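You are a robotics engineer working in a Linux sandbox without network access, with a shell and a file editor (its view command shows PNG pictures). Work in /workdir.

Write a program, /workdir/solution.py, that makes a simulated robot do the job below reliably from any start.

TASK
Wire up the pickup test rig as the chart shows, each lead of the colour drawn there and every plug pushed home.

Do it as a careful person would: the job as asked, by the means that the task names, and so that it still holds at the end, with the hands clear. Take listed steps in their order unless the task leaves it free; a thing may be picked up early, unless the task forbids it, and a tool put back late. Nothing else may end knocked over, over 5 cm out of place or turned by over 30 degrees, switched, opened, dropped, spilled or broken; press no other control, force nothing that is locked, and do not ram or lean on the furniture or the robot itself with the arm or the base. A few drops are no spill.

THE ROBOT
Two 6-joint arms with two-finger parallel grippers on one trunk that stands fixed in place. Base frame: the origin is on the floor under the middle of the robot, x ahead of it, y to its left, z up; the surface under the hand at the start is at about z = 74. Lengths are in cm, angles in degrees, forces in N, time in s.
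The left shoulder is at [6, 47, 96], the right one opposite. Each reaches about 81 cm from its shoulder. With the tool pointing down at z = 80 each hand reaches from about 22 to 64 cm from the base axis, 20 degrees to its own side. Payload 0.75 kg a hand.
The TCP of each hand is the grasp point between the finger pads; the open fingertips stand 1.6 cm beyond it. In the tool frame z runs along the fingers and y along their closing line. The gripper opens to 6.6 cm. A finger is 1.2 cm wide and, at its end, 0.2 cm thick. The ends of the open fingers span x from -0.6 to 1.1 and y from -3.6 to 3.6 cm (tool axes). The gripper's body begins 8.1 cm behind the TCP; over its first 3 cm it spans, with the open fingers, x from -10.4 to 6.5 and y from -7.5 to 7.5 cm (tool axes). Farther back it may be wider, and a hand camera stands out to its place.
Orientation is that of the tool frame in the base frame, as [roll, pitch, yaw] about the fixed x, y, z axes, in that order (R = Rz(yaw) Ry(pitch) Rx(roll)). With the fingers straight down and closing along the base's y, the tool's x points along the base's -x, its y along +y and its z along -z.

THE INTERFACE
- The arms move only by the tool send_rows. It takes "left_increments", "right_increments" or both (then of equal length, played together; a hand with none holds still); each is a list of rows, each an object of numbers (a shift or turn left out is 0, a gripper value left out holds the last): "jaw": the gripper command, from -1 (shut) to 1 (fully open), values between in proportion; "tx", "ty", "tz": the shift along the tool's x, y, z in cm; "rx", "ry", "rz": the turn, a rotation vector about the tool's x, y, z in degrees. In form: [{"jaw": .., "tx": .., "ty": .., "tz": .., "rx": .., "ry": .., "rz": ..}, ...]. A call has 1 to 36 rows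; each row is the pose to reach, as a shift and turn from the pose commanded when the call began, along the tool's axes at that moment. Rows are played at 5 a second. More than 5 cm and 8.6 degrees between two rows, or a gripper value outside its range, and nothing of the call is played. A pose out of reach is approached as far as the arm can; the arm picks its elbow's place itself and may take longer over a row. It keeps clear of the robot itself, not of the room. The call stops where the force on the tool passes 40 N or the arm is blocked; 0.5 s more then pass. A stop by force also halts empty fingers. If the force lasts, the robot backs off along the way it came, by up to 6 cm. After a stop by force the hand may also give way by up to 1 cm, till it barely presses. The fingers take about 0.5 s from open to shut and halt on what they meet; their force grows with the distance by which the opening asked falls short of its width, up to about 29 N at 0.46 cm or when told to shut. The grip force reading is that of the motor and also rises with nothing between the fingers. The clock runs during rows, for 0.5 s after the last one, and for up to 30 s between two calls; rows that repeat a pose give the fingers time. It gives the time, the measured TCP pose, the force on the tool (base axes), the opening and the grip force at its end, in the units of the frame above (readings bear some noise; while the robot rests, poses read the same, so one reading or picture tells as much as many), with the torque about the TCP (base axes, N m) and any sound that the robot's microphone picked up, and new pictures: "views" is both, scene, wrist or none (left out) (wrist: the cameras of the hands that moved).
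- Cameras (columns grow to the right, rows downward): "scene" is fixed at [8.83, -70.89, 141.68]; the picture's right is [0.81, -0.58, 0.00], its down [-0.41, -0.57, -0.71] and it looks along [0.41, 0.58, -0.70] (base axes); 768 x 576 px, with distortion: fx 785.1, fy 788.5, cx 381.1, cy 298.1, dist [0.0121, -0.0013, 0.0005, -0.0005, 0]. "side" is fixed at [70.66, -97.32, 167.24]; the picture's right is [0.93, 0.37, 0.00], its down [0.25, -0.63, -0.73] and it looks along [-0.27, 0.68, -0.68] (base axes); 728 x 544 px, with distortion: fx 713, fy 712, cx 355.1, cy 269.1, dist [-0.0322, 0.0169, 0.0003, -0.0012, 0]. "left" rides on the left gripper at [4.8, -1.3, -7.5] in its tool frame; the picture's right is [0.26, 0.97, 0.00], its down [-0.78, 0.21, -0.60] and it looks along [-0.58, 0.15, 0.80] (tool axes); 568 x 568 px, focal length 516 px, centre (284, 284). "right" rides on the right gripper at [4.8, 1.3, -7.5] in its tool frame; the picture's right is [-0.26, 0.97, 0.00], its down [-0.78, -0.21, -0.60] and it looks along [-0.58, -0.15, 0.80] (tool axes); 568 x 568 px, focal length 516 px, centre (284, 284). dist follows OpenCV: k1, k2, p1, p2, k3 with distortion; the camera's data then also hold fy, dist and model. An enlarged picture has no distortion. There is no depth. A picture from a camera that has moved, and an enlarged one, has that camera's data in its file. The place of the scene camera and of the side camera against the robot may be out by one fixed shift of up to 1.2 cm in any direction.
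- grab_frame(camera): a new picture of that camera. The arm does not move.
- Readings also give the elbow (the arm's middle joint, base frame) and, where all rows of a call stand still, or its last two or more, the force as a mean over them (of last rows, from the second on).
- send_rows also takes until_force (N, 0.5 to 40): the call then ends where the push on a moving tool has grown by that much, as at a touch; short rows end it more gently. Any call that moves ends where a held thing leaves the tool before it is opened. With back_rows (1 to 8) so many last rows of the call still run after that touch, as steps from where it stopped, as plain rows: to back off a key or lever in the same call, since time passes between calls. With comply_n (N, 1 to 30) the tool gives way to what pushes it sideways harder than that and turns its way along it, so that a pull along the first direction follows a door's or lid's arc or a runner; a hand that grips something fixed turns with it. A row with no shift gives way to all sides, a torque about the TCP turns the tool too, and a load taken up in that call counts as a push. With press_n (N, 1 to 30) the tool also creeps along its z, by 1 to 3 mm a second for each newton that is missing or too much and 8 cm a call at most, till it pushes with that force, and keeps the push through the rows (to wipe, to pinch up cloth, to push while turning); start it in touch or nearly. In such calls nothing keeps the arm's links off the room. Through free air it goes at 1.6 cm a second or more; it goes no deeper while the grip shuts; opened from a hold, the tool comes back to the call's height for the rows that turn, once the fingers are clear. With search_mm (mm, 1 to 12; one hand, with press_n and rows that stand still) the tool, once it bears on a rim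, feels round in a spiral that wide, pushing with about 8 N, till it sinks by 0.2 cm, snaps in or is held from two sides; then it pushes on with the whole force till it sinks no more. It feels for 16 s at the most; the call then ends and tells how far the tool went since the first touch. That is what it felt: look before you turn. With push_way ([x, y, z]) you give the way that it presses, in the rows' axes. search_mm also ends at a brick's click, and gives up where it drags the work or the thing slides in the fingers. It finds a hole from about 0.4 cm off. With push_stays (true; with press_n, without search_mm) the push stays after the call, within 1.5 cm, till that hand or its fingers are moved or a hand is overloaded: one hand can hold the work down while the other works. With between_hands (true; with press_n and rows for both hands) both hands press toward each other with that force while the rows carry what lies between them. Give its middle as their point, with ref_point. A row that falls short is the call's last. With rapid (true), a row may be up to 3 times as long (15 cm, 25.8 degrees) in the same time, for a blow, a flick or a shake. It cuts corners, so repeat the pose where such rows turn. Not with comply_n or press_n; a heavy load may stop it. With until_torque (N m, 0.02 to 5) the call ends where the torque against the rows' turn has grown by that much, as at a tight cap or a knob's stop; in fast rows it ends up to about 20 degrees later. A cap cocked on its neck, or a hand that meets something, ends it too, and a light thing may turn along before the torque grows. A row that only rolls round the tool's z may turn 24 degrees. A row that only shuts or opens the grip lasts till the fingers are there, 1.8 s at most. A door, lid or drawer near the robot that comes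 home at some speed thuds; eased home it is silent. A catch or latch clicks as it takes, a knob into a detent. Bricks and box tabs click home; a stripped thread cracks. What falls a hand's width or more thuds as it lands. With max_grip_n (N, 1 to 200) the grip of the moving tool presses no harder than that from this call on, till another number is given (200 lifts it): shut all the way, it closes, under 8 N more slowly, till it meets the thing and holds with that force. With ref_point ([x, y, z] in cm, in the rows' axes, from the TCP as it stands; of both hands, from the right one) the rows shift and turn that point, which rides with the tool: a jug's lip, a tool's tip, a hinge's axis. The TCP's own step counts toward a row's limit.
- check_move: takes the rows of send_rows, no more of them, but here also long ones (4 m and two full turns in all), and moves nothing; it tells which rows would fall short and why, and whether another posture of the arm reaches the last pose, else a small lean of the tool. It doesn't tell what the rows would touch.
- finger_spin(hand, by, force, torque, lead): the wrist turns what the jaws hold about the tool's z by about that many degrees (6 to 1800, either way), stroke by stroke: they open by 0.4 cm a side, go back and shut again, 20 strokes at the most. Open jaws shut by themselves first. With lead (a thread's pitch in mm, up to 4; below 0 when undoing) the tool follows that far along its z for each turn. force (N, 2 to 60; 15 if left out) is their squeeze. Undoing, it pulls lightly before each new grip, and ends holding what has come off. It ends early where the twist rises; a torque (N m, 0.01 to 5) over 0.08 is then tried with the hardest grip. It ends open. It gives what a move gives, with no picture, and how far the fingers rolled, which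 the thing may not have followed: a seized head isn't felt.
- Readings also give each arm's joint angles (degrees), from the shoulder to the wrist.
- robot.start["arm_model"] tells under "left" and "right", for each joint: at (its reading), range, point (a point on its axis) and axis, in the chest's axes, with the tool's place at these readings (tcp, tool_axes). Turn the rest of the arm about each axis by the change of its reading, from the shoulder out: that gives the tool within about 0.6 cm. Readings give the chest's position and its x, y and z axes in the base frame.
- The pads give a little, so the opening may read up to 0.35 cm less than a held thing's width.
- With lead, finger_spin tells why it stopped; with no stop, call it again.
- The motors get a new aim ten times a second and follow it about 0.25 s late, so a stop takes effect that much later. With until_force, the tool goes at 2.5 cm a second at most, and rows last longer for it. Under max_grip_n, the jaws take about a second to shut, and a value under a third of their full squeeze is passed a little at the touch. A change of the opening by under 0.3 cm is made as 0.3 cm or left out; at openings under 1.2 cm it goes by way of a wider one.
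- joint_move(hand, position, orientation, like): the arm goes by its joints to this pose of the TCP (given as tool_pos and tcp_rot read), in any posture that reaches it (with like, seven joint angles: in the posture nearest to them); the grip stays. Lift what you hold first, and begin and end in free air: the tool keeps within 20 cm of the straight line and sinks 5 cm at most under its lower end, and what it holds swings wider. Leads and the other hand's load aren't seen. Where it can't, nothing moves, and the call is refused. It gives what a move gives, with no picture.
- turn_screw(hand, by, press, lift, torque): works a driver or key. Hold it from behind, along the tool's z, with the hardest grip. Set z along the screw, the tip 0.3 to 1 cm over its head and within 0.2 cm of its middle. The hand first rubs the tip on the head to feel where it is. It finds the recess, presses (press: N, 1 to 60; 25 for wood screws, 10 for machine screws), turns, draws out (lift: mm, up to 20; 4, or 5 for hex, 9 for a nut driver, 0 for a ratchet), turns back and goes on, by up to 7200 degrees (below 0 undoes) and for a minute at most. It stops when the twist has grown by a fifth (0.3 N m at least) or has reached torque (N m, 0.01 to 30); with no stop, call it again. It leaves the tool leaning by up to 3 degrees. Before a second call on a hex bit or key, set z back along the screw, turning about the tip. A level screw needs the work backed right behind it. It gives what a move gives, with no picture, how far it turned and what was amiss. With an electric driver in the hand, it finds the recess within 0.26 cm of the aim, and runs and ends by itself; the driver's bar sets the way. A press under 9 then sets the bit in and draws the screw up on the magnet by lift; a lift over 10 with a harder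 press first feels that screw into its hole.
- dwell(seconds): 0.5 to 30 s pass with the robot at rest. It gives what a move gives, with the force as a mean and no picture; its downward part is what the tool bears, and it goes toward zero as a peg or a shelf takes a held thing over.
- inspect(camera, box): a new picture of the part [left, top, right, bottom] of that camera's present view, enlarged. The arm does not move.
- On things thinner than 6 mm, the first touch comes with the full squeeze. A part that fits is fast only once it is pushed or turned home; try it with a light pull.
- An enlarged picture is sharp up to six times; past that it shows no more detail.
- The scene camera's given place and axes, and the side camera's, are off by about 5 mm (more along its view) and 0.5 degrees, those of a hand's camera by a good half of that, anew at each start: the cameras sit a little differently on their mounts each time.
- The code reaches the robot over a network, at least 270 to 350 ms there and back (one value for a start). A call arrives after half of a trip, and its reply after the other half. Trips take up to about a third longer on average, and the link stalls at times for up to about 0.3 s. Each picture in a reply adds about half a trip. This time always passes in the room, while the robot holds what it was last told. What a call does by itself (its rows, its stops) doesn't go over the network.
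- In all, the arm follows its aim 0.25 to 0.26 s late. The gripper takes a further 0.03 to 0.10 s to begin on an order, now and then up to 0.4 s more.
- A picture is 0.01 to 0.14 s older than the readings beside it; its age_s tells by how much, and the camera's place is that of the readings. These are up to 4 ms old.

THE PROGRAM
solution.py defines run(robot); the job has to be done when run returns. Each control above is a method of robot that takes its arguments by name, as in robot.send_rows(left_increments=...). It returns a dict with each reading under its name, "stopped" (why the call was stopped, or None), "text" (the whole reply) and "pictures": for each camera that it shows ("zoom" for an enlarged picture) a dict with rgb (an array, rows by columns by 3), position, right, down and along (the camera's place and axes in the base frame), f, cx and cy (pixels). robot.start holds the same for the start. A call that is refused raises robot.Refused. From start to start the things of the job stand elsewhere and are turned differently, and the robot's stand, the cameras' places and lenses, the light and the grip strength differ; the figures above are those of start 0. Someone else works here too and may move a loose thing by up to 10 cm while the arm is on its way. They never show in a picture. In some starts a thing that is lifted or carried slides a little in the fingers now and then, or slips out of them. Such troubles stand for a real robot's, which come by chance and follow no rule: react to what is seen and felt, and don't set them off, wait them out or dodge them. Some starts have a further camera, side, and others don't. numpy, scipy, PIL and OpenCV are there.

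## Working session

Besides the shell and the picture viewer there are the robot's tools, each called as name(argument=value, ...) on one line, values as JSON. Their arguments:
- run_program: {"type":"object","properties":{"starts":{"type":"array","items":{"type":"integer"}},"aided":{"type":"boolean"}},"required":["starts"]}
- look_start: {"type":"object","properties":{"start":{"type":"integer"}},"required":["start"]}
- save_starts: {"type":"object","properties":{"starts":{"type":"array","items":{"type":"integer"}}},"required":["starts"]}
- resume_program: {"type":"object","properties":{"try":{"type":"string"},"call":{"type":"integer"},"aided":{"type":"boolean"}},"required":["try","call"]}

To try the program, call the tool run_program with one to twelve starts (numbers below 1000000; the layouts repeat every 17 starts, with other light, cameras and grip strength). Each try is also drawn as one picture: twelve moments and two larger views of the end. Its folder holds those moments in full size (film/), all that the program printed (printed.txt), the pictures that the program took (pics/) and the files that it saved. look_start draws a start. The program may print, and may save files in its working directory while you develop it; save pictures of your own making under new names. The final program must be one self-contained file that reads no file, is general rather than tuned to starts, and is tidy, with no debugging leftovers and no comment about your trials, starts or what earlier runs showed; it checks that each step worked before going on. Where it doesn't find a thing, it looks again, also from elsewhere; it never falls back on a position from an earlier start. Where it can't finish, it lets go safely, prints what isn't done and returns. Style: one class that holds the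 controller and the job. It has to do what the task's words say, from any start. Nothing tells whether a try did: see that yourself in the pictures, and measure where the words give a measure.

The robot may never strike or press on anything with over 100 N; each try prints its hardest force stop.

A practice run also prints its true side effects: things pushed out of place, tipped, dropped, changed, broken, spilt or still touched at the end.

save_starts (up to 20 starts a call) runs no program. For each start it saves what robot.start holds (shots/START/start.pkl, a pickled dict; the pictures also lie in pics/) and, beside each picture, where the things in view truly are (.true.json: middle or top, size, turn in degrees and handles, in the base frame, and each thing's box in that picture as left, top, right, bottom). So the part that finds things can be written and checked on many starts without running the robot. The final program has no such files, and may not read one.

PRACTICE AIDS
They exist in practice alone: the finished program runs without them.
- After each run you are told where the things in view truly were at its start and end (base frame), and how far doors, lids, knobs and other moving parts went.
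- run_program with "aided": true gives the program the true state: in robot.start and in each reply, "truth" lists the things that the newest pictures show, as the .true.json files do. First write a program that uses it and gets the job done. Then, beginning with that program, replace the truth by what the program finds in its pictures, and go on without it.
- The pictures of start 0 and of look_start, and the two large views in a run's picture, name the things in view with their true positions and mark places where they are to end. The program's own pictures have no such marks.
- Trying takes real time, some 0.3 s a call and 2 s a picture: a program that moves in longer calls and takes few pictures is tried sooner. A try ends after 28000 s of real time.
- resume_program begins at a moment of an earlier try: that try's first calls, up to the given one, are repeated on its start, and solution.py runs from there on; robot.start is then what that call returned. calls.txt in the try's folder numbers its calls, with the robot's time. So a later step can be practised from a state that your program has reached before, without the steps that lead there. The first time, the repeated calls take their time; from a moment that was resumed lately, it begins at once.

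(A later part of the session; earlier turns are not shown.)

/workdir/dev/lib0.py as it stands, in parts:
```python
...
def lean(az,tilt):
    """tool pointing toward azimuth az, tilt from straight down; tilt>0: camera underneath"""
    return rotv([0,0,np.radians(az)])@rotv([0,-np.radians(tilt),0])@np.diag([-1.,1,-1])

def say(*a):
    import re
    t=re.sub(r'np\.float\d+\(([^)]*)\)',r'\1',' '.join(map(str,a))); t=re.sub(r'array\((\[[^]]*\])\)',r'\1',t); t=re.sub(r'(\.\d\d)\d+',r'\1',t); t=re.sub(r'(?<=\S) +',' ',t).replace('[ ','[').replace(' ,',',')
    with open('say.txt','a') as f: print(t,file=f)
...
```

run_program(starts=[0,7,2,12,15,4])

```text
start 0: the program ran to its end; ended at 789 s after 315 calls; force stops 0; side effects: none; picture: runs/027_start0/film.png
truly, at the start (base frame, cm): blue lead middle [56.1, 25.7, 74.3]; blue plug middle [57.3, 16.3, 74.6], turned 131.0 degrees; blue plug middle [53.3, 16.6, 74.6], turned 42.0 degrees; yellow lead middle [49.8, 27.4, 74.3]; yellow plug middle [48.3, 18.0, 74.6], turned 95.0 degrees; yellow plug middle [44.5, 19.4, 74.6], turned 102.0 degrees; red lead middle [38.0, 26.2, 74.3]; red plug middle [38.4, 16.9, 74.6], turned 130.0 degrees; red plug middle [34.5, 17.6, 74.6], turned 126.0 degrees; black lead middle [24.3, 25.5, 74.3]; black plug middle [26.7, 16.2, 74.6], turned 141.0 degrees; black plug middle [22.7, 16.1, 74.6], turned 122.0 degrees; green lead middle [58.6, -40.0, 74.3]; green plug middle [54.9, -31.2, 74.6], turned 82.0 degrees; green plug middle [51.7, -33.5, 74.6], turned 170.0 degrees; black lead middle [44.2, -41.9, 74.3]
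truly, at the end (base frame, cm): blue lead middle [48.8, 3.0, 81.9]; blue plug middle [51.7, 4.5, 79.3], turned 170.0 degrees; blue plug middle [41.1, -2.8, 79.3], turned 154.0 degrees; yellow lead middle [49.8, 27.4, 74.3]; yellow plug middle [48.3, 18.0, 74.6], turned 95.0 degrees; yellow plug middle [44.5, 19.4, 74.6], turned 102.0 degrees; red lead middle [34.1, 8.5, 85.7]; red plug middle [41.1, 6.0, 79.6], turned 100.0 degrees; red plug middle [30.3, 6.8, 79.6], turned -40.0 degrees; black lead middle [31.7, 1.7, 85.1]; black plug middle [30.3, -4.1, 79.3], turned 85.0 degrees; black plug middle [30.3, 2.1, 79.3], turned -46.0 degrees; green lead middle [49.6, -15.9, 82.8]; green plug middle [41.1, -12.5, 79.3], turned 80.0 degrees; green plug middle [51.7, -17.5, 79.3], turned -148.0 degrees; black lead middle [44.2, -41.9, 74.3]

start 7: the program ran to its end; ended at 641 s after 269 calls; force stops 0; side effects: none; picture: runs/027_start7/film.png
truly, at the start (base frame, cm): blue lead middle [67.1, 43.4, 74.3]; blue plug middle [70.0, 34.3, 74.6], turned 142.0 degrees; blue plug middle [66.1, 33.9, 74.6], turned 53.0 degrees; yellow lead middle [54.4, 39.9, 74.3]; yellow plug middle [58.9, 31.5, 74.6], turned 150.0 degrees; yellow plug middle [55.0, 30.3, 74.6], turned 156.0 degrees; red lead middle [51.8, 42.2, 74.5]; red plug middle [50.7, 32.9, 74.6], turned -174.0 degrees; red plug middle [47.0, 34.4, 74.6], turned 159.0 degrees; black lead middle [35.5, 44.9, 74.3]; black plug middle [41.4, 37.4, 74.6], turned 164.0 degrees; black plug middle [37.8, 35.6, 74.6], turned 145.0 degrees; green lead middle [68.1, -22.8, 74.3]; green plug middle [67.9, -13.3, 74.6], turned 61.0 degrees; green plug middle [64.1, -14.2, 74.6], turned 148.0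 degrees; black lead middle [61.4, -23.9, 74.3]
truly, at the end (base frame, cm): blue lead middle [52.9, 3.7, 81.9]; blue plug middle [44.1, 2.7, 78.8], turned -143.0 degrees; blue plug middle [51.1, 12.1, 79.3], turned 110.0 degrees; yellow lead middle [54.4, 39.9, 74.3]; yellow plug middle [58.9, 31.5, 74.6], turned 127.0 degrees; yellow plug middle [55.0, 30.3, 74.6], turned 157.0 degrees; red lead middle [43.9, 23.8, 85.4]; red plug middle [51.1, 21.0, 79.5], turned 117.0 degrees; red plug middle [40.3, 21.9, 79.5], turned -30.0 degrees; black lead middle [43.7, 15.1, 86.1]; black plug middle [40.3, 17.1, 79.3], turned 114.0 degrees; black plug middle [40.3, 10.9, 79.3], turned 98.0 degrees; green lead middle [59.5, -0.9, 83.1]; green plug middle [61.7, -2.5, 79.3], turned 57.0 degrees; green plug middle [51.1, 2.5, 79.3], turned 74.0 degrees; black lead middle [60.9, -24.2, 74.3]

start 2: the program ran to its end; ended at 711 s after 302 calls; force stops 0; side effects: none; picture: runs/027_start2/film.png
truly, at the start (base frame, cm): blue lead middle [68.8, 31.9, 74.3]; blue plug middle [71.7, 22.8, 74.6], turned 141.0 degrees; blue plug middle [67.7, 22.4, 74.6], turned 52.0 degrees; yellow lead middle [55.7, 32.6, 74.3]; yellow plug middle [56.8, 22.6, 74.6], turned 35.0 degrees; yellow plug middle [52.3, 24.2, 74.6], turned 132.0 degrees; red lead middle [48.3, 30.3, 74.3]; red plug middle [49.7, 21.4, 74.6], turned 144.0 degrees; red plug middle [45.6, 21.1, 74.6], turned 31.0 degrees; black lead middle [34.4, 31.6, 74.3]; black plug middle [37.0, 22.3, 74.6], turned 142.0 degrees; black plug middle [33.0, 22.1, 74.6], turned 123.0 degrees; green lead middle [61.6, -37.1, 74.3]; green plug middle [62.3, -27.6, 74.6], turned 56.0 degrees; green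 plug middle [58.4, -28.2, 74.6], turned 144.0 degrees; black lead middle [50.8, -34.9, 74.3]
truly, at the end (base frame, cm): blue lead middle [51.2, -6.1, 81.7]; blue plug middle [46.5, -2.6, 76.2], turned 174.0 degrees; blue plug middle [51.1, 2.1, 79.3], turned 106.0 degrees; yellow lead middle [55.7, 32.6, 74.3]; yellow plug middle [56.8, 22.6, 74.6], turned 101.0 degrees; yellow plug middle [52.3, 24.2, 74.6], turned 128.0 degrees; red lead middle [44.3, 13.0, 85.5]; red plug middle [51.1, 11.0, 79.5], turned 112.0 degrees; red plug middle [40.3, 11.9, 79.5], turned -58.0 degrees; black lead middle [41.2, 7.2, 84.9]; black plug middle [40.3, 0.9, 79.3], turned 98.0 degrees; black plug middle [40.3, 7.1, 79.3], turned -33.0 degrees; green lead middle [59.6, -10.6, 83.1]; green plug middle [61.7, -12.5, 79.3], turned 58.0 degrees; green plug middle [51.1, -7.5, 79.3], turned 73.0 degrees; black lead middle [50.8, -34.9, 74.3]

start 12: the program ran to its end; ended at 758 s after 335 calls; force stops 1, the hardest at 46 N; side effects: none; picture: runs/027_start12/film.png
truly, at the start (base frame, cm): blue lead middle [73.4, 41.3, 74.3]; blue plug middle [70.3, 32.3, 74.6], turned 105.0 degrees; blue plug middle [66.9, 34.4, 74.6], turned 16.0 degrees; yellow lead middle [61.4, 42.2, 74.3]; yellow plug middle [58.7, 33.1, 74.6], turned 86.0 degrees; yellow plug middle [55.2, 34.9, 74.6], turned 95.0 degrees; red lead middle [46.8, 44.3, 74.3]; red plug middle [50.2, 35.6, 74.6], turned 149.0 degrees; red plug middle [46.2, 35.1, 74.6], turned 145.0 degrees; black lead middle [35.1, 44.6, 74.3]; black plug middle [38.3, 35.6, 74.6], turned 146.0 degrees; black plug middle [34.3, 35.1, 74.6], turned 127.0 degrees; green lead middle [59.3, -29.1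, 74.3]; green plug middle [63.0, -20.3, 74.6], turned 37.0 degrees; green plug middle [59.1, -19.6, 74.6], turned 124.0 degrees; black lead middle [50.6, -24.2, 74.3]
truly, at the end (base frame, cm): blue lead middle [63.1, 24.4, 85.2]; blue plug middle [61.7, 19.5, 79.3], turned -173.0 degrees; blue plug middle [57.4, 24.5, 77.2], turned 139.0 degrees; yellow lead middle [61.4, 42.2, 74.3]; yellow plug middle [58.7, 33.1, 74.6], turned 86.0 degrees; yellow plug middle [55.2, 34.9, 74.6], turned 95.0 degrees; red lead middle [43.6, 23.9, 85.7]; red plug middle [51.0, 21.1, 79.6], turned 118.0 degrees; red plug middle [40.3, 21.9, 79.5], turned -35.0 degrees; black lead middle [41.1, 17.2, 85.0]; black plug middle [40.3, 10.9, 79.3], turned 97.0 degrees; black plug middle [40.3, 17.1, 79.3], turned -22.0 degrees; green lead middle [59.6, -1.0, 82.5]; green plug middle [51.1, 2.5, 79.3], turned 79.0 degrees; green plug middle [61.7, -2.5, 79.3], turned -155.0 degrees; black lead middle [50.6, -24.2, 74.3]

start 15: the program ran to its end; ended at 649 s after 292 calls; force stops 0; side effects: none; picture: runs/027_start15/film.png
truly, at the start (base frame, cm): blue lead middle [63.3, 40.8, 74.3]; blue plug middle [68.6, 32.9, 74.6], turned 158.0 degrees; blue plug middle [64.9, 31.3, 74.6], turned 69.0 degrees; yellow lead middle [54.4, 41.6, 74.3]; yellow plug middle [57.0, 32.5, 74.6], turned 121.0 degrees; yellow plug middle [53.0, 32.2, 74.6], turned 128.0 degrees; red lead middle [47.6, 40.9, 74.3]; red plug middle [48.5, 31.7, 74.6], turned 133.0 degrees; red plug middle [44.6, 32.2, 74.6], turned 129.0 degrees; black lead middle [36.3, 42.6, 74.3]; black plug middle [37.7, 33.1, 74.6], turned 134.0 degrees; black plug middle [33.7, 33.4, 74.6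], turned 116.0 degrees; green lead middle [61.4, -26.0, 74.3]; green plug middle [65.0, -17.2, 74.6], turned 38.0 degrees; green plug middle [61.0, -16.5, 74.6], turned 126.0 degrees; black lead middle [47.6, -22.5, 74.4]
truly, at the end (base frame, cm): blue lead middle [59.0, 17.5, 82.7]; blue plug middle [51.1, 12.1, 79.3], turned 111.0 degrees; blue plug middle [61.7, 19.5, 79.3], turned -15.0 degrees; yellow lead middle [54.4, 41.6, 74.3]; yellow plug middle [57.0, 32.5, 74.6], turned 121.0 degrees; yellow plug middle [53.0, 32.2, 74.6], turned 128.0 degrees; red lead middle [43.9, 23.9, 85.6]; red plug middle [51.0, 21.1, 79.6], turned 117.0 degrees; red plug middle [40.3, 21.9, 79.6], turned -38.0 degrees; black lead middle [41.9, 16.8, 85.4]; black plug middle [40.3, 10.9, 79.3], turned 100.0 degrees; black plug middle [40.3, 17.1, 79.3], turned -53.0 degrees; green lead middle [59.8, -0.2, 83.5]; green plug middle [61.7, -2.5, 79.3], turned 66.0 degrees; green plug middle [51.1, 2.5, 79.3], turned 84.0 degrees; black lead middle [47.6, -22.5, 74.4]

start 4: the program ran to its end; ended at 828 s after 366 calls; force stops 2, the hardest at 47 N; side effects: none; picture: runs/027_start4/film.png
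truly, at the start (base frame, cm): blue lead middle [54.0, 39.6, 74.3]; blue plug middle [55.3, 30.2, 74.6], turned 132.0 degrees; blue plug middle [51.3, 30.5, 74.6], turned 43.0 degrees; yellow lead middle [44.7, 37.1, 74.3]; yellow plug middle [47.8, 28.1, 74.6], turned 121.0 degrees; yellow plug middle [43.8, 27.6, 74.6], turned 130.0 degrees; red lead middle [35.0, 34.1, 74.3]; red plug middle [38.1, 25.3, 74.6], turned 148.0 degrees; red plug middle [34.1, 24.8, 74.6], turned 143.0 degrees; black lead middle [24.2, 33.9, 74.3]; black plug middle [27.6, 24.9, 74.6], turned 147.0 degrees; black plug middle [23.7, 24.3, 74.6], turned 128.0 degrees; green lead middle [52.7, -28.3, 74.3]; green plug middle [52.7, -18.8, 74.6], turned 60.0 degrees; green plug middle [48.8, -19.6, 74.6], turned 147.0 degrees; black lead middle [46.7, -28.6, 74.3]
truly, at the end (base frame, cm): blue lead middle [49.3, 12.6, 82.6]; blue plug middle [41.1, 7.1, 79.3], turned 99.0 degrees; blue plug middle [51.7, 14.5, 79.3], turned -20.0 degrees; yellow lead middle [44.7, 37.1, 74.3]; yellow plug middle [47.8, 28.1, 74.6], turned 121.0 degrees; yellow plug middle [43.8, 27.6, 74.6], turned 130.0 degrees; red lead middle [37.1, 10.6, 83.4]; red plug middle [41.1, 16.0, 79.5], turned 106.0 degrees; red plug middle [33.0, 14.1, 79.2], turned 61.0 degrees; black lead middle [29.5, 19.2, 79.1]; black plug middle [20.4, 22.1, 74.8], turned -122.0 degrees; black plug middle [30.3, 12.1, 79.3], turned 56.0 degrees; green lead middle [49.8, -4.8, 83.2]; green plug middle [51.7, -7.5, 79.3], turned 74.0 degrees; green plug middle [41.1, -2.5, 79.3], turned 82.0 degrees; black lead middle [46.7, -28.6, 74.3]
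```

```bash
cd /workdir; cat > st.sh <<'E'
#!/bin/bash
# st.sh NNN : one line per lead and all failures
for d in runs/$1_start*; do echo "#### $d $(grep -m1 -o 'w 1\.[0-9]* [0-9.]*' $d/say.txt | cut -d' ' -f3)N"; 
awk '/^==/{if(l)print l; l=$2" "$3"-"$4" t"int($7)":"} /^  try/{l=l" t"} /^   push/{l=l" "$2"/"$3} /snap/{l=l"*"} /sleeve/{l=l" SLEEVE"} /FAIL|NO SNAP|thud|stopped in/{l=l"\n      "substr($0,1,150)"\n      "} /^filled/{print l; print $1,$2,$NF; l=""} END{if(l)print l}' $d/say.txt | grep -v '^ *$'; done
E
chmod +x st.sh; ./st.sh 027
```

```text
#### runs/027_start0 28.9N
blue sN-pN t77: t t t t t t t t t t
      FAIL no entry call 60 t 188.9 1.08 0.22
       t 0/7* 0/15 t 0/7 0/15 0/19 SLEEVE 0/8 0/17 0/23* 3/20
green sB-pB t342: t 0/7 0/15 0/19 SLEEVE 0/8* 0/17 t 0/7 0/15* 0/19
black tO-aI t497: t 0/7* 0/15 t 0/7 0/15* 0/19
red bat-aP t641: t 0/7* 0/15 t 0/7* 0/15
filled 8 788.9
#### runs/027_start12 29.9N
blue sN-pN t69: t t t 0/7 0/15 0/19 SLEEVE 0/8 0/17
         TEXT ['stopped in row 4 (left hand): the force on the tool passed its limit at 46 N (the readings are from after the stop); the commanded pose is n
      FAIL stopped in row 4 (left hand): the force on the tool passed its limit at 46 N (the readings are from after the stop); the commanded pose is now th
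       t 0/7* 0/15
green sB-pB t242: t 0/7 0/15 0/19 SLEEVE 0/8 0/17* 0/23 t 0/7 0/15* 0/19
black tO-aI t400: t 0/7 0/15 0/19 SLEEVE 0/8* 0/17 t 0/7 0/15 0/19 SLEEVE 0/8 0/17* 0/23
red bat-aP t574: t 0/7 0/15 0/19 SLEEVE 0/8 0/17* 0/23 t 0/7 0/15 0/19 SLEEVE* 0/8
filled 8 758.1
#### runs/027_start15 33.2N
blue sN-pN t66: t 0/7 0/15* 0/19 t 0/7* 0/15
green sB-pB t195: t 0/7 0/15 0/19 SLEEVE 0/8* 0/17 t t 0/7 0/15* 0/19
black tO-aI t348: t 0/7 0/15 0/19 SLEEVE 0/8* 0/17 t 0/7* 0/15
red bat-aP t491: t 0/7 0/15 0/19 SLEEVE 0/8 0/17* 0/23 t* 0/7
filled 8 649.0
#### runs/027_start2 28.5N
blue sN-pN t78: t 0/7 0/15* 0/19
      FAIL no hanging plug call 59 t 174.8 6.59 0.23
      FAIL no hanging plug call 69 t 189.1 6.59 0.23
      FAIL no hanging plug call 78 t 203.2 6.59 0.23
      FAIL no hanging plug call 87 t 217.0 6.59 0.23
green sB-pB t239: t 0/7 0/15 0/19 SLEEVE 0/8* 0/17 t 0/7* 0/15
black tO-aI t394: t 0/7 0/15 0/19* t 0/7 0/15* 0/19
red bat-aP t534: t t 0/7 0/15 0/19 SLEEVE 0/8* 0/17 t t 0/7 0/15* 0/19
filled 7 710.6
#### runs/027_start4 33.4N
blue sN-pN t75: t t 0/7 0/15 0/19 SLEEVE 0/8 0/17* 0/23 t 0/7* 0/15
green sB-pB t227:
      FAIL no cord call 111 t 281.0 0.0 1.08
       t 0/7* 0/15 t 0/7 0/15* 0/19
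black tO-aI t407: t 0/7 0/15 0/19 SLEEVE 0/8 0/17
         TEXT ['stopped in row 4 (left hand): the force on the tool passed its limit at 43 N (the readings are from after the stop); the commanded pose is n
      FAIL stopped in row 4 (left hand): the force on the tool passed its limit at 43 N (the readings are from after the stop); the commanded pose is now th
      FAIL no plug in the left hand: 0.0 call 220 t 526.1 0.0 0.11
       t t 0/7 0/15 0/19 SLEEVE 0/8* 0/17
red bat-aP t615: t t 0/7 0/15 0/19 SLEEVE 0/8* 0/17
      FAIL no hanging plug call 314 t 726.8 6.56 0.15
       t t 0/7 0/15 0/19 SLEEVE 0/8 0/17
         TEXT ['stopped in row 3 (left hand): the force on the tool passed its limit at 47 N (the readings are from after the stop); the commanded pose is n
      FAIL stopped in row 3 (left hand): the force on the tool passed its limit at 47 N (the readings are from after the stop); the commanded pose is now th
filled 8 827.5
#### runs/027_start7 25.1N
blue sN-pN t66: t 0/7 0/15 0/19*
      FAIL no hanging plug call 56 t 158.2 6.6 0.32
      FAIL no hanging plug call 66 t 172.8 6.6 0.32
      FAIL no hanging plug call 75 t 186.8 6.6 0.32
      FAIL no hanging plug call 84 t 200.7 6.6 0.32
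         TEXT ['heard: thud']
green sB-pB t223: t 0/7* 0/15 t 0/7* 0/15
black tO-aI t361: t 0/7* 0/15 t 0/7* 0/15
red bat-aP t494: t 0/7* 0/15 t 0/7* 0/15
filled 7 641.2
```

```bash
cd /workdir; sed -n '/== blue/,/== green/p' runs/027_start12/say.txt | cut -c1-200 | head -32; echo; sed -n '/== black/,$p' runs/027_start4/say.txt | cut -c1-200 | grep -v 'pick view\|dump\|approach'
```

```text
== blue sN pN left t 69.4
dump before_sN.pkl after call 19
  [([70.6, 32.87], -121, 0.56), ([67.16, 34.88], -122, 0.52)]
  pick view 16 (35, 10) [([0.03, -0.02, 0. ], 1.0, 0.56)]
  pick view 17 (35, 10) [([0.02, 0., 0. ], 1.0, 0.6)]
30 closed t 94.4 [67.39, 35.84, 76.3] [-165.9, -40.5, -93.0] F [-9.5, -0.8, 3.3] w 1.09 29.9 q [-1.7, 65.5, 0.0, 48.2, 47.3, 62.0, 68.9] None
  held [-0.09 0. 1.61] 49.75
  hanging [18, 19] [([2.73, -0.49, -0.6 ], [-0.04, -0.03, -1. ], 0.57)]
  cord 20 0.75 0.23
  approach sN (29.13, -72.35, 2, [25.54, 40.33, 96.4, 85.7, 33.18, -117.53])
  cord 21 0.70 0.23
  in hand 24 [0.11 0.02 1.77] was [-0.09 0. 1.61] tilt 53.44 49.75 1.28 0.63
  hole [-0.01 -0.02 0.02] 1.31 lean [0. 0.07 -1. ]
  ref 25 stroke err [-0.23 -0.21 0.18] hole [0.03 0.08 -0.18] 1.14
  try [0. 0.] got [0.19 0.1 -0.08]
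  try [0. 0.] got [-0.05 -0. -0.14]
  try [0.04 0. ] got [0.1 0.05 -0.22]
   push 0 7 [0.23 -0.02 -0.36] [-3.0, -1.0, 11.1] 1.09
   push 0 15 [0.21 -0.05 -0.42] [7.6, -6.0, 10.8] 1.09
   push 0 19 [0.21 -0.09 -0.52] [5.2, -5.1, 16.4] 1.09
59 sleeve t 165.6 [51.37, 13.19, 83.3] [178.8, 50.8, 107.8] F [-3.8, 2.7, 2.0] w 0.0 23.4 q [25.5, 36.8, 0.0, 96.4, 81.1, 33.7, -112.7] None
   push 0 8 [-0.34 -0.05 1.87] [-0.9, 1.1, 1.7] 0.0
   push 0 17 [-0.56 -0.23 0.22] [-4.9, 3.3, 10.8] 0.0
   TEXT ['stopped in row 4 (left hand): the force on the tool passed its limit at 46 N (the readings are from after the stop); the commanded pose is now the measured one']
FAIL stopped in row 4 (left hand): the force on the tool passed its limit at 46 N (the readings are from after the stop); the commanded pose is now the measured one call 63 t 171.4 0.04 0.23
dump fail_63.pkl after call 63
  cord 30 0.72 0.23
  hanging [31, 32] [([-0.16, -0.54, -0.22], [-0.03, -0.18, -0.98], 0.48)]
76 took t 194.6 [44.03, 12.49, 91.49] [-169.4, 59.2, 120.6] F [-4.0, 3.0, 1.1] w 1.25 30.0 q [29.0, 19.5, 0.0, 114.2, 97.2, 36.2, -117.6] None
  approach pN (29.70, -60.90, 2, [15.21, 47.4, 81.32, 74.64, 33.96, -103.24])
  in hand 35 [0.21 0.04 0.99] was [0.22 0. 1. ] tilt 50.61 50.17 -0.38 0.59
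  hole [0.01 -0.01 0.02] 1.17 lean [-0.01 0.01 -1. ]

== black tO aI left t 407.1
  [([29.15, 27.64], -83, 0.7), ([25.2, 27.06], -83, 0.69)]
176 closed t 431.6 [29.77, 25.26, 76.76] [176.3, -43.4, -78.4] F [-0.3, 0.0, 1.3] w 1.08 33.4 q [19.9, 24.9, 0.0, 144.3, 104.7, 39.7, 19.1] None
  held [0.23 0. 1.27] 51.23
  hanging [68, 69] [([3.48, 3.14, 0.86], [-0.07, 0.04, -1. ], 0.73)]
  cord 70 0.90 0.11
  cord 71 0.92 0.11
  in hand 74 [0.21 -0.05 1.25] was [0.23 0. 1.27] tilt 54.91 51.23 -0.12 0.75
  hole [0. 0. 0.] 0.18 lean [-0.06 0.03 -1. ]
  ref 75 stroke err [-0.48 0.2 0.08] hole [-0.11 -0.52 -0.08] 0.98
  try [0. 0.] got [-0.03 -0.05 -0.3 ]
   push 0 7 [0.33 -0. -0.44] [-1.9, 5.4, 14.8] 1.08
   push 0 15 [0.36 0.04 -0.46] [5.3, -4.1, 15.2] 1.08
   push 0 19 [0.27 0.11 -0.52] [2.9, -3.2, 20.0] 1.08
202 sleeve t 494.0 [30.82, 5.98, 82.54] [-177.8, 47.9, 154.4] F [-0.4, 1.8, 2.2] w 0.0 26.0 q [70.8, 26.0, 0.0, 118.5, 83.3, -30.1, -49.1] None
   push 0 8 [-0.5 0.6 1.87] [0.6, -0.7, 1.3] 0.0
   push 0 17 [-0.82 0.63 0.04] [-4.0, 7.4, 11.2] 0.0
   TEXT ['stopped in row 4 (left hand): the force on the tool passed its limit at 43 N (the readings are from after the stop); the commanded pose is now the measured one']
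FAIL stopped in row 4 (left hand): the force on the tool passed its limit at 43 N (the readings are from after the stop); the commanded pose is now the measured one call 206 t 499.5 0.0 0.11
  cord 80 0.92 0.11
  hanging [81, 82] [([-0.84, -0.33, -1.48], [0.01, -0.09, -1. ], 0.67), ([0.15, -1.17, -1.54], [-0.05, -0.03, -1. ], 0.46)]
220 took t 526.1 [24.39, 5.91, 91.51] [-177.8, 58.8, 113.5] F [-0.3, 1.6, 0.1] w 0.0 25.7 q [63.9, 6.2, 0.0, 134.9, 167.1, 20.3, -169.3] None
FAIL no plug in the left hand: 0.0 call 220 t 526.1 0.0 0.11
  cord 85 0.86 0.11
  hanging [86, 87] [([-0.2, -0.26, 0.61], [-0.01, -0.09, -1. ], 0.77)]
232 took t 548.0 [24.75, 5.98, 93.64] [-173.5, 59.0, 116.6] F [0.3, 1.2, 1.6] w 1.21 33.2 q [62.0, 2.9, 0.0, 133.7, 153.0, 17.1, -154.9] None
  in hand 90 [-0.27 0.03 0.71] was [0.21 -0. 1.11] tilt 53.09 50.00 -0.25 0.73
  hole [0. 0. 0.] 0.22 lean [-0.05 0.01 -1. ]
  ref 91 stroke err [-0.1 0.08 0.21] hole [0.18 -0.54 -0.21] 0.94
  try [0. 0.] got [0.16 0.01 -0.08]
  try [-0.04 -0. ] got [0.01 0.04 -0.3 ]
   push 0 7 [0.02 0.03 -0.48] [-1.9, 3.6, 14.5] 1.21
   push 0 15 [-0.08 0.11 -0.7 ] [2.5, -2.4, 14.5] 1.21
   push 0 19 [-0.23 0.12 -1.17] [-0.2, 2.0, 15.8] 1.12
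251 sleeve t 588.4 [30.95, 12.57, 82.24] [-178.7, 46.1, 153.9] F [-0.4, 3.0, 0.5] w 0.53 33.1 q [66.2, 19.5, 0.0, 131.2, 71.0, -28.1, -38.8] None
   push 0 8 [0.12 -0.07 3.39] [-0.4, 1.1, 12.5] 0.53
   TEXT ['heard: snap']
   push 0 17 [-0.08 0.05 2.98] [3.3, -2.5, 18.4] 0.53
== red bat aP left t 615.1
  [([39.63, 27.79], -83, 0.64), ([35.66, 27.33], -83, 0.62)]
274 closed t 639.2 [39.56, 25.66, 76.71] [175.8, -43.9, -80.8] F [-2.1, 0.3, 1.5] w 1.08 33.2 q [12.9, 32.0, 0.0, 123.0, 79.1, 42.9, 40.9] None
  held [0.26 0. 1.21] 50.64
  hanging [100, 101] [([3.87, 4.05, 2.42], [-0.05, 0.1, -0.99], 0.73)]
  cord 102 0.88 0.13
  cord 103 0.88 0.13
  in hand 106 [0.27 0. 1.23] was [0.26 0. 1.21] tilt 50.04 50.64 0.0 0.63
  hole [-0.05 -0.07 0.08] 1.36 lean [-0.01 -0.01 -1. ]
  ref 107 stroke err [-0.28 0.05 0.21] hole [0.36 -0.01 -0.21] 0.92
  try [0. 0.] got [0.18 -0.13 -0.01]
  try [0. 0.] got [-0.07 0.06 -0.26]
   push 0 7 [0.07 -0.01 -0.4 ] [-6.7, 5.6, 18.6] 1.08
   push 0 15 [0.07 -0.02 -0.44] [-6.5, 3.2, 22.6] 1.08
   push 0 19 [0.07 -0.03 -0.51] [-2.0, 1.8, 26.7] 1.08
302 sleeve t 707.4 [42.68, 16.01, 84.58] [-179.5, 54.8, 106.7] F [-1.8, 1.6, 2.1] w 0.55 32.7 q [25.5, 25.4, 0.0, 119.2, 100.1, 38.3, -135.4] None
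   push 0 8 [0.23 0.05 3.2 ] [0.2, 0.2, 15.5] 0.55
   TEXT ['heard: snap']
   push 0 17 [0.1 -0.05 2.82] [2.6, -2.5, 18.5] 0.55
  cord 111 0.88 0.13
  hanging [112, 113] []
FAIL no hanging plug call 314 t 726.8 6.56 0.15
  cord 116 0.91 0.15
  hanging [117, 118] [([0.57, -0.63, -0.3 ], [-0.01, -0.06, -1. ], 0.72)]
326 took t 748.1 [35.42, 16.13, 92.66] [-174.3, 57.0, 114.2] F [-1.4, 1.7, 1.2] w 1.23 33.5 q [31.4, 4.2, 0.0, 132.9, 99.6, 34.1, -123.3] None
  in hand 121 [0.26 0.01 1.15] was [0.23 -0. 1.13] tilt 53.33 49.99 -0.25 0.67
  hole [-0.02 -0.06 0.1 ] 1.24 lean [-0.01 0.06 -1. ]
  ref 122 stroke err [-0.22 -0.11 0.38] hole [0.7 -0.12 -0.38] 1.68
  try [0. 0.] got [0.26 0.05 -0.06]
  try [0. 0.] got [0.13 0.07 -0.2 ]
   push 0 7 [0.09 0.02 -0.34] [-3.2, 3.1, 14.0] 1.23
   push 0 15 [0.15 0.02 -0.4 ] [-1.1, -0.4, 19.7] 1.23
   push 0 19 [0.16 -0.02 -0.47] [1.1, -5.8, 20.9] 1.23
347 sleeve t 793.8 [32.24, 16.08, 84.73] [177.6, 54.9, 96.4] F [4.1, -1.0, -4.1] w 0.0 23.1 q [32.0, 16.8, 0.0, 136.5, 110.0, 40.9, -150.6] None
   push 0 8 [-0.71 -0.28 2.16] [0.7, -0.2, 1.5] 0.0
   push 0 17 [-1.18 -0.43 0.3 ] [-3.1, 2.7, 8.6] 0.0
   TEXT ['stopped in row 3 (left hand): the force on the tool passed its limit at 47 N (the readings are from after the stop); the commanded pose is now the measured one']
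FAIL stopped in row 3 (left hand): the force on the tool passed its limit at 47 N (the readings are from after the stop); the commanded pose is now the measured one call 351 t 799.1 0.0 3.06
filled 8 ['sN', 'pN', 'sB', 'pB', 'tO', 'aI', 'bat', 'aP'] 827.5
```

```bash
cd /workdir; cat dev/m13.py; sed -n '/== blue/,/== green/p' runs/027_start0/say.txt | cut -c1-200 | sed -n 9,36p; python3 - <<'E'
import cv2,numpy as np
ims=[]
for run,ns in (('027_start12',(24,25,26,27)),('027_start4',(74,75,76,77)),('027_start4',(121,122,123,124))):
    row=[]
    for n in ns:
        im=cv2.resize(cv2.imread(f'runs/{run}/views/{n:03d}.png')[20:300,150:420],None,fx=1.5,fy=1.5,interpolation=cv2.INTER_CUBIC); im=(255*(im/255.)**.7).astype(np.uint8); cv2.putText(im,str(n),(4,20),0,.7,(0,255,255),2); row.append(im)
    ims.append(np.hstack(row))
cv2.imwrite('view/a.png',np.vstack(ims))
E
```

```text
from off import *
from plug import *
run=glob.glob('/workdir/runs/'+sys.argv[1]+'*')[0]; ims=[]
for n in eval(sys.argv[2]):
    v=loadv(run,n); im=v.rgb[40:400,220:400]; ims.append(cv2.resize(im,None,fx=1.3,fy=1.3,interpolation=cv2.INTER_CUBIC)[:,:,::-1].copy())
mont(ims,7,'/workdir/view/a.png',1,list(eval(sys.argv[2])))
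  cord 22 0.87 0.22
  approach sN (28.49, -25.21, 2, [62.96, 44.32, 87.34, -77.24, 29.95, 106.89])
  cord 23 0.79 0.22
  in hand 26 [0.18 0.02 1.21] was [0.2 0. 1.24] tilt 51.19 50.00 0.00 0.59
  hole [-0.08 -0.04 -0.1 ] 1.09 lean [-0.02 0.01 -1. ]
  ref 27 stroke err [-0.24 0.21 0.07] hole [-1.78 0.28 -0.07] 1.19
  try [0. 0.] got [0.19 -0.13 0.01]
  try [0. 0.] got [0.07 0.02 0.02]
  try [-0.08 -0. ] got [-0.08 0. 0.02]
  try [-0.04 0. ] got [-0.02 -0.05 0.02]
  try [-0.12 0.04] got [-0.13 -0.02 0.01]
  try [0.12 0.04] got [0.16 0.07 -0. ]
  try [-0.08 0.04] got [-0.11 0.05 0.01]
  try [0.08 0. ] got [0.09 -0.1 -0. ]
  try [-0.24 0. ] got [-0.23 0.11 0. ]
  try [0.08 0.08] got [0.1 0.07 0.01]
FAIL no entry call 60 t 188.9 1.08 0.22
dump fail_60.pkl after call 60
  hanging [33, 34] [([0.52, -1.69, -0.34], [-0.24, -0.08, -0.97], 0.63)]
  cord 35 0.86 0.26
  approach sN (28.49, -25.21, 2, [62.96, 44.32, 87.34, -77.24, 29.95, 106.89])
  cord 36 0.84 0.25
  in hand 39 [0.16 0.01 1.19] was [0.18 0.02 1.21] tilt 51.44 51.19 -0.25 0.58
  hole [-0.05 -0.05 -0.06] 1.05 lean [-0.01 -0. -1. ]
  ref 40 stroke err [-0.38 0.02 0.05] hole [0.07 -0. -0.05] 0.75
  try [0. 0.] got [-0.03 -0.01 -0.35]
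   push 0 7 [0. 0. -0.8] [-1.2, 0.1, 9.9] 1.08
   TEXT ['heard: snap']
```

View /workdir/view/a.png

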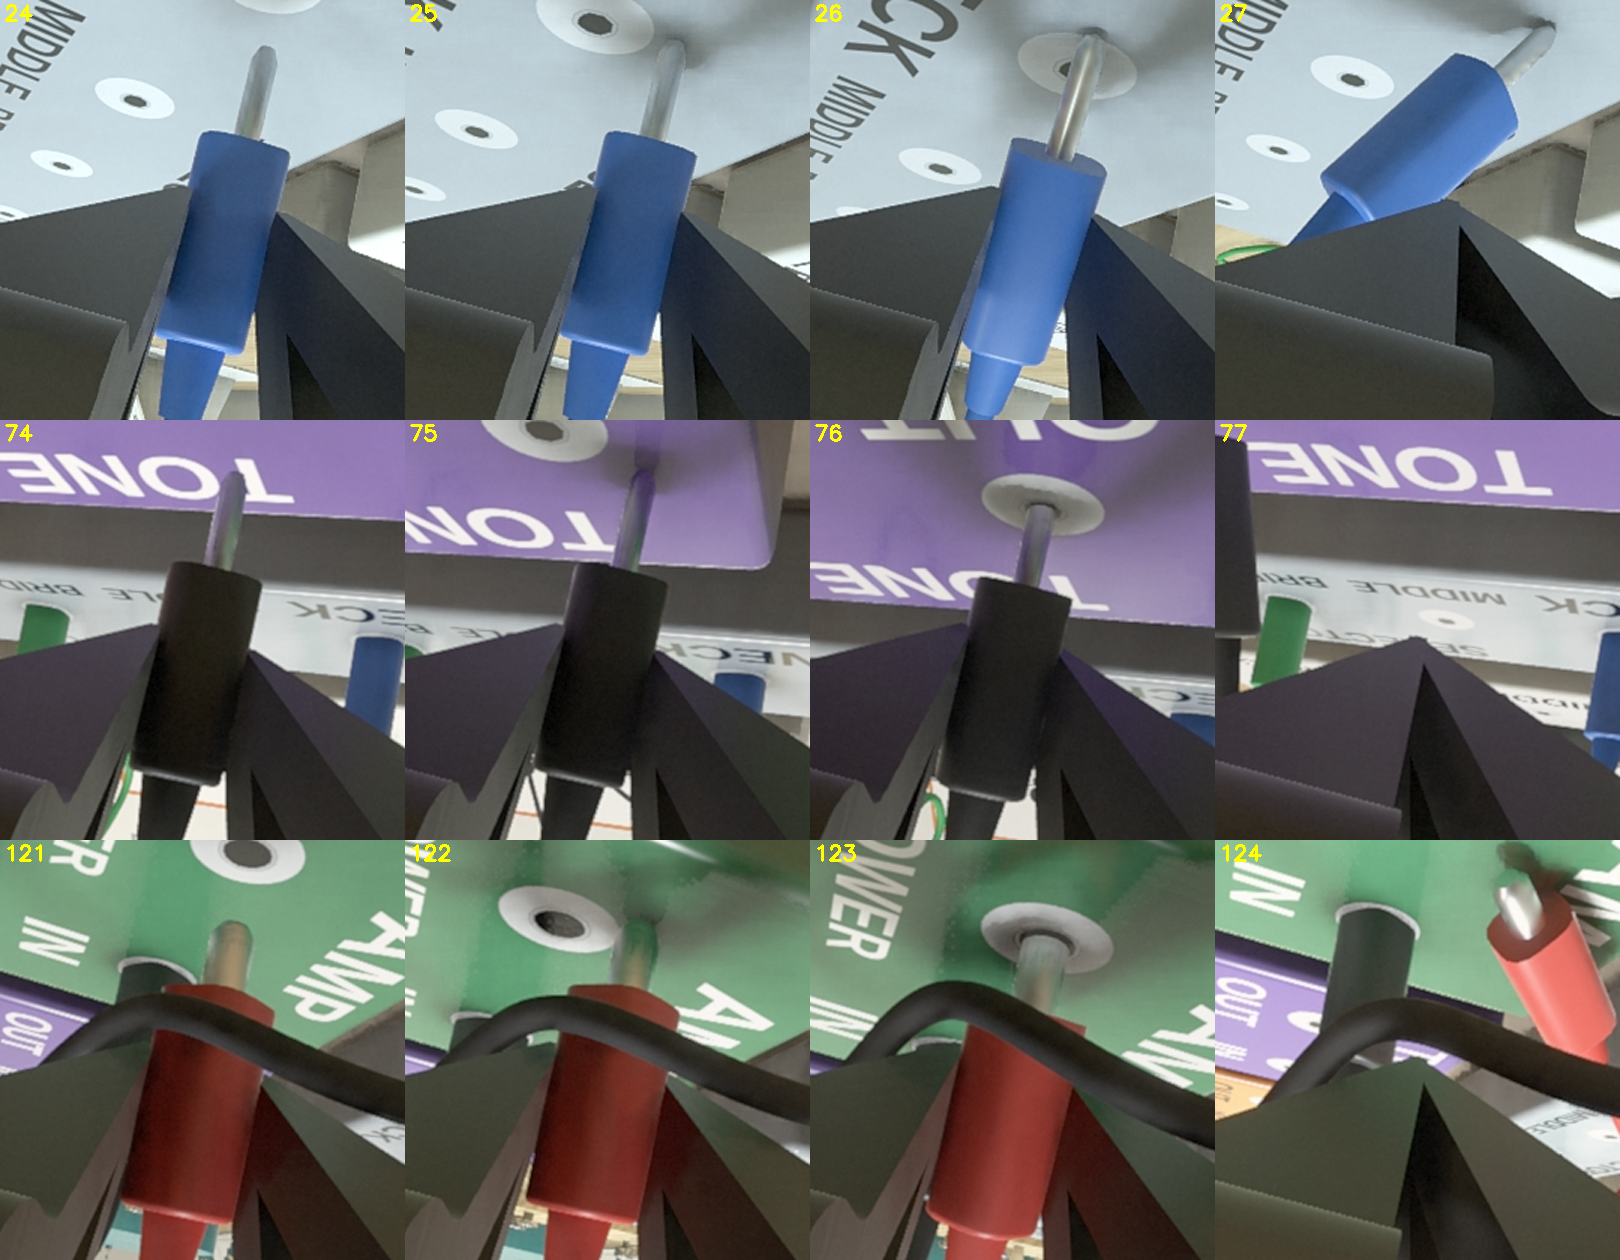

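```bash
cd /workdir; cat > ins.py <<'E'
import sys,glob,re
for d in sorted(glob.glob('runs/'+sys.argv[1]+'_start*')):
    cur=None
    for l in open(d+'/say.txt'):
        n=lambda s=l:re.findall(r'-?\d+\.?\d*',s)
        if l.startswith('  approach'):
            if cur: print(cur)
            x=n(); cur=f"{d.split('start')[1]:>3} {l.split()[1]:>3} az{float(x[1]):4.0f} q3 {float(x[5]):3.0f} q5{float(x[7]):4.0f}"
        elif cur is None: continue
        elif l.startswith('  in hand'): x=n(); cur+=f" v{x[0]} C({x[1]},{x[3]}) th {float(x[7]):.1f}/{float(x[8]):.1f} y{float(x[9]):.1f}"
        elif l.startswith('  hole'): x=n(); cur+=f" lean({x[4]},{x[5]})"
        elif l.startswith('  ref'): x=n(); cur+=f" H({x[4]},{x[5]},{x[6]})"
        elif l.startswith('  try'): x=n(); cur+=f" t{x[4]}"
        elif l.startswith('   push') and 'SL' not in cur: x=n(); cur+=f" |{x[0]+'/' if x[0]!='0' else ''}{x[1]}:{float(x[4]):.2f} F{float(x[5]):.0f},{float(x[6]):.0f},{float(x[7]):.0f}"
        elif 'sleeve' in l: cur+=' SL'
        elif 'snap' in l: cur+='*'
    print(cur)
E
python3 ins.py 027
```

```text
  0  sN az -25 q3  87 q5  30 v26 C(0.18,1.21) th 51.2/50.0 y0.0 lean(-0.02,0.01) H(-1.78,0.28,-0.07) t0.01 t0.02 t0.02 t0.02 t0.01 t-0. t0.01 t-0. t0. t0.01
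  0  sN az -25 q3  87 q5  30 v39 C(0.16,1.19) th 51.4/51.2 y-0.2 lean(-0.01,-0.) H(0.07,-0.,-0.05) t-0.35 |7:-0.80 F-1,0,10* |15:-1.40 F-2,4,15
  0  pN az -73 q3  82 q5  32 v46 C(0.16,1.07) th 52.0/50.0 y-0.0 lean(-0.01,0.04) H(0.32,0.03,-0.2) t-0.41 |7:-0.79 F-0,1,12 |15:-0.97 F-2,0,16 |19:-1.26 F-0,-0,19 SL*
  0  sB az  75 q3 118 q5 -34 v62 C(0.35,1.34) th 50.2/49.5 y0.2 lean(-0.01,-0.01) H(0.18,0.04,-0.09) t-0.42 |7:-0.80 F-7,-6,16 |15:-0.89 F-7,-5,21 |19:-0.96 F-7,-6,27 SL*
  0  pB az  63 q3 105 q5  30 v72 C(0.13,1.08) th 50.5/49.7 y-0.2 lean(0.,-0.01) H(0.23,0.03,-0.13) t-0.35 |7:-0.77 F-0,1,9 |15:-0.99 F2,1,15* |19:-1.41 F-0,-0,18
  0  tO az -95 q3  99 q5  32 v85 C(0.17,1.12) th 52.5/51.9 y-0.1 lean(0.,0.01) H(-0.04,0.04,-0.03) t-0.38 |7:-0.83 F-3,3,11* |15:-1.37 F-1,0,17
  0  aI az -92 q3 113 q5 -31 v92 C(0.23,1.17) th 50.6/49.9 y-0.1 lean(-0.,0.01) H(0.1,0.03,-0.1) t-0.41 |7:-0.84 F-4,6,12 |15:-0.98 F-5,9,22* |19:-1.40 F-6,9,25
  0 bat az -80 q3 106 q5  32 v105 C(0.24,1.21) th 48.5/50.5 y0.0 lean(0.,-0.04) H(0.11,-0.04,-0.1) t-0.24 |7:-0.47 F-4,2,12* |15:-0.93 F-0,-1,16
  0  aP az -84 q3 124 q5 -31 v112 C(0.16,1.16) th 49.3/50.1 y0.1 lean(0.,-0.01) H(0.47,-0.18,-0.29) t-0.23 |7:-0.50 F-2,5,16* |15:-0.90 F-2,1,17
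 12  sN az -72 q3  96 q5  33 v24 C(0.11,1.77) th 53.4/49.8 y1.3 lean(0.,0.07) H(0.03,0.08,-0.18) t-0.08 t-0.14 t-0.22 |7:-0.36 F-3,-1,11 |15:-0.42 F8,-6,11 |19:-0.52 F5,-5,16 SL
 12  pN az -61 q3  81 q5  34 v35 C(0.21,0.99) th 50.6/50.2 y-0.4 lean(-0.01,0.01) H(0.24,-0.01,-0.16) t-0.34 |7:-0.84 F-3,1,10* |15:-1.42 F-0,0,15
 12  sB az  78 q3  67 q5  30 v48 C(0.38,1.2) th 53.2/50.5 y-0.2 lean(0.01,-0.04) H(0.04,0.06,-0.02) t-0.29 |7:-0.72 F-7,-7,13 |15:-0.72 F3,3,14 |19:-0.85 F-1,0,20 SL*
 12  pB az  64 q3  51 q5  30 v58 C(0.01,1.03) th 52.2/50.0 y-0.2 lean(-0.01,-0.04) H(0.15,0.01,-0.08) t-0.33 |7:-0.88 F1,1,9 |15:-1.01 F-0,-0,14* |19:-1.45 F1,2,16
 12  tO az -76 q3 117 q5 -33 v71 C(0.16,1.19) th 48.7/49.7 y0.1 lean(0.,-0.01) H(0.01,0.04,-0.09) t-0.43 |7:-0.73 F-6,4,13 |15:-0.82 F-4,2,21 |19:-0.87 F-5,3,25 SL*
 12  aI az -71 q3 127 q5 -35 v81 C(0.2,1.07) th 49.6/50.0 y0.1 lean(0.,-0.01) H(0.17,0.02,-0.11) t-0.7 |7:-0.93 F-10,8,19 |15:-0.98 F-9,6,24 |19:-1.07 F-6,3,26 SL*
 12 bat az -60 q3 112 q5 -32 v97 C(0.2,1.26) th 49.2/50.2 y0.1 lean(0.,-0.02) H(0.14,-0.04,-0.12) t-0.24 |7:-0.44 F-10,4,17 |15:-0.47 F-5,1,19 |19:-0.62 F-1,-0,23 SL*
 12  aP az -61 q3 135 q5 -36 v107 C(0.2,1.11) th 46.7/49.7 y0.6 lean(0.04,-0.04) H(0.25,-0.01,-0.16) t-0.36 |7:-0.51 F-8,6,18 |15:-0.58 F-3,0,22 |19:-0.63 F-2,0,26 SL*
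 15  sN az -68 q3  98 q5  29 v24 C(0.05,1.04) th 49.2/50.4 y0.4 lean(0.01,-0.01) H(-0.1,-0.04,0.) t-0.32 |7:-0.75 F-2,0,9 |15:-0.98 F-2,0,17* |19:-1.38 F-5,3,20
 15  pN az -56 q3  83 q5  30 v31 C(0.07,1.15) th 50.3/50.0 y0.6 lean(0.,0.02) H(0.12,-0.04,-0.08) t-0.35 |7:-0.88 F-7,2,11* |15:-1.42 F-7,2,18
 15  sB az  83 q3  64 q5  35 v44 C(-0.14,1.68) th 50.5/50.5 y2.2 lean(-0.04,-0.) H(0.15,-0.04,-0.03) t-0.31 |7:-0.44 F-5,-5,13 |15:-0.66 F2,2,13 |19:-0.76 F-1,-2,23 SL*
 15  pB az  69 q3  48 q5  34 v54 C(0.02,1.02) th 49.9/49.6 y0.1 lean(-0.,-0.01) H(0.26,-0.04,-0.12) t-0.08 t-0.33 |7:-0.92 F2,-1,10 |15:-1.00 F0,2,13* |19:-1.44 F4,4,16
 15  tO az -77 q3 116 q5 -32 v67 C(0.19,1.16) th 50.4/49.7 y0.2 lean(0.,0.02) H(-0.01,-0.02,-0.02) t-0.36 |7:-0.71 F-6,6,13 |15:-0.82 F-6,4,19 |19:-0.91 F-6,4,25 SL*
 15  aI az -71 q3 125 q5 -35 v77 C(0.06,1.05) th 49.4/50.0 y0.1 lean(0.,-0.01) H(0.1,-0.03,-0.05) t-0.61 |7:-1.16 F-2,-0,10* |15:-1.34 F-7,4,23
 15 bat az -60 q3 110 q5  31 v90 C(0.05,1.15) th 48.8/49.8 y0.0 lean(0.01,-0.01) H(0.07,-0.07,-0.05) t-0.25 |7:-0.49 F-9,5,18 |15:-0.54 F-5,4,23 |19:-0.57 F-6,2,27 SL*
 15  aP az -66 q3 132 q5 -37 v100 C(0.07,1.08) th 47.3/49.7 y0.0 lean(0.02,-0.04) H(0.22,-0.06,-0.11) t-0.38* |7:-0.78 F2,-2,10
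  2  sN az -74 q3  75 q5  34 v26 C(0.5,1.39) th 51.0/51.0 y0.1 lean(0.01,0.) H(-0.06,0.02,-0.08) t-0.38 |7:-0.82 F-2,3,11 |15:-0.97 F-3,3,18* |19:-1.40 F-3,3,21
  2  sB az  72 q3  89 q5  30 v59 C(0.4,1.44) th 49.5/49.5 y0.2 lean(-0.,0.) H(0.16,0.03,-0.09) t-0.39 |7:-0.83 F-5,-3,11 |15:-0.93 F-6,-4,19 |19:-1.00 F-5,-4,23 SL*
  2  pB az  62 q3  71 q5  32 v69 C(0.13,1.05) th 50.1/49.8 y-0.2 lean(-0.,-0.01) H(0.11,-0.01,-0.1) t-0.26 |7:-0.80 F-4,-1,9* |15:-1.40 F2,3,13
  2  tO az -82 q3  95 q5  33 v82 C(0.23,1.16) th 49.9/50.9 y0.1 lean(0.01,-0.02) H(-0.01,0.07,-0.03) t-0.38 |7:-0.73 F1,2,11 |15:-0.84 F-2,-1,16 |19:-0.91 F2,-2,18*
  2  aI az -78 q3 108 q5  33 v89 C(0.26,1.07) th 50.6/50.0 y-0.2 lean(-0.,0.01) H(0.25,0.01,-0.15) t-0.4 |7:-0.74 F-5,7,15 |15:-0.81 F-3,3,20* |19:-1.71 F2,-4,15
  2 bat az -67 q3  94 q5  32 v102 C(0.16,1.16) th 49.6/50.3 y0.1 lean(0.01,-0.01) H(0.12,-0.05,-0.05) t-0.09 t-0.23 |7:-0.35 F-3,1,11 |15:-0.42 F-4,2,18 |19:-0.53 F-2,0,21 SL*
  2  aP az -79 q3 114 q5  38 v112 C(0.22,1.2) th 49.4/49.9 y-0.5 lean(-0.01,-0.01) H(0.5,-0.08,-0.23) t-0.15 t-0.18 |7:-0.42 F-4,2,13 |15:-0.49 F-2,0,18* |19:-1.11 F5,-6,15
  4  sN az -81 q3 104 q5  37 v26 C(0.44,1.34) th 47.6/50.0 y-0.8 lean(-0.,-0.04) H(0.06,0.08,-0.15) t-0.11 t-0.24 |7:-0.71 F-4,4,11 |15:-0.74 F-4,4,20 |19:-0.79 F-4,2,23 SL*
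  4  pN az -63 q3  99 q5  32 v36 C(0.33,1.16) th 52.6/50.0 y-0.1 lean(-0.02,0.04) H(0.77,-0.01,-0.39) t-0.35 |7:-0.69 F-1,-0,9* |15:-1.37 F2,-3,12
  4  sB az  82 q3  99 q5  31 v54 C(0.35,1.41) th 50.0/49.7 y0.0 lean(0.,-0.) H(0.19,0.02,-0.05) t-0.35 |7:-0.83 F-2,-4,13* |15:-1.39 F1,2,15
  4  pB az  72 q3  88 q5  31 v61 C(0.09,0.96) th 48.5/49.8 y-0.0 lean(0.,0.02) H(0.06,0.,-0.04) t-0.3 |7:-0.76 F3,2,6 |15:-0.99 F-2,1,16* |19:-1.42 F2,0,17
  4  tO az -27 q3 119 q5  38 v74 C(0.21,1.25) th 54.9/51.2 y-0.1 lean(-0.06,0.03) H(-0.11,-0.52,-0.08) t-0.3 |7:-0.44 F-2,5,15 |15:-0.46 F5,-4,15 |19:-0.52 F3,-3,20 SL
  4  aI az -27 q3 132 q5 -31 v90 C(-0.27,0.71) th 53.1/50.0 y-0.2 lean(-0.05,0.01) H(0.18,-0.54,-0.21) t-0.08 t-0.3 |7:-0.48 F-2,4,14 |15:-0.70 F2,-2,14 |19:-1.17 F-0,2,16 SL*
  4 bat az -73 q3 119 q5 -30 v106 C(0.27,1.23) th 50.0/50.6 y0.0 lean(-0.01,-0.01) H(0.36,-0.01,-0.21) t-0.01 t-0.26 |7:-0.40 F-7,6,19 |15:-0.44 F-6,3,23 |19:-0.51 F-2,2,27 SL*
  4  aP az -82 q3 137 q5 -35 v121 C(0.26,1.15) th 53.3/50.0 y-0.2 lean(-0.01,0.06) H(0.7,-0.12,-0.38) t-0.06 t-0.2 |7:-0.34 F-3,3,14 |15:-0.40 F-1,-0,20 |19:-0.47 F1,-6,21 SL
  7  sN az -71 q3  98 q5  31 v24 C(0.39,1.22) th 49.3/50.3 y0.4 lean(0.01,-0.01) H(-0.13,-0.01,-0.14) t-0.36 |7:-0.72 F1,0,8 |15:-0.90 F-0,-1,15 |19:-1.00 F-3,1,20*
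  7  sB az  73 q3  65 q5  33 v57 C(0.34,1.68) th 50.8/50.4 y-0.2 lean(0.,-0.) H(0.28,-0.04,-0.13) t-0.38 |7:-0.83 F0,-0,9* |15:-1.36 F-4,-3,16
  7  pB az  59 q3  47 q5  33 v64 C(-0.07,0.92) th 46.9/49.7 y-0.1 lean(0.03,0.04) H(-0.19,-0.02,0.1) t-0.33 |7:-0.73 F-8,-6,12* |15:-1.33 F7,4,10
  7  tO az -80 q3 116 q5 -36 v77 C(0.33,1.34) th 51.2/50.9 y0.4 lean(0.01,0.01) H(0.,0.01,-0.03) t-0.31 |7:-0.81 F-2,1,10* |15:-1.38 F0,-3,11
  7  aI az -65 q3 130 q5 -34 v84 C(0.12,1.09) th 50.2/50.3 y-0.8 lean(-0.01,-0.01) H(0.27,0.01,-0.2) t-0.61 |7:-0.95 F-6,4,17* |15:-1.40 F2,-1,17
  7 bat az -64 q3 110 q5  32 v97 C(0.26,1.33) th 45.2/49.4 y0.2 lean(0.04,-0.06) H(0.07,-0.05,-0.11) t-0.27 |7:-0.54 F-4,1,14* |15:-0.95 F-2,-0,16
  7  aP az -59 q3 136 q5 -37 v104 C(0.25,1.12) th 48.2/50.3 y0.6 lean(0.02,-0.03) H(0.23,-0.06,-0.16) t-0.26 |7:-0.55 F-4,2,14* |15:-0.95 F4,-5,12
```

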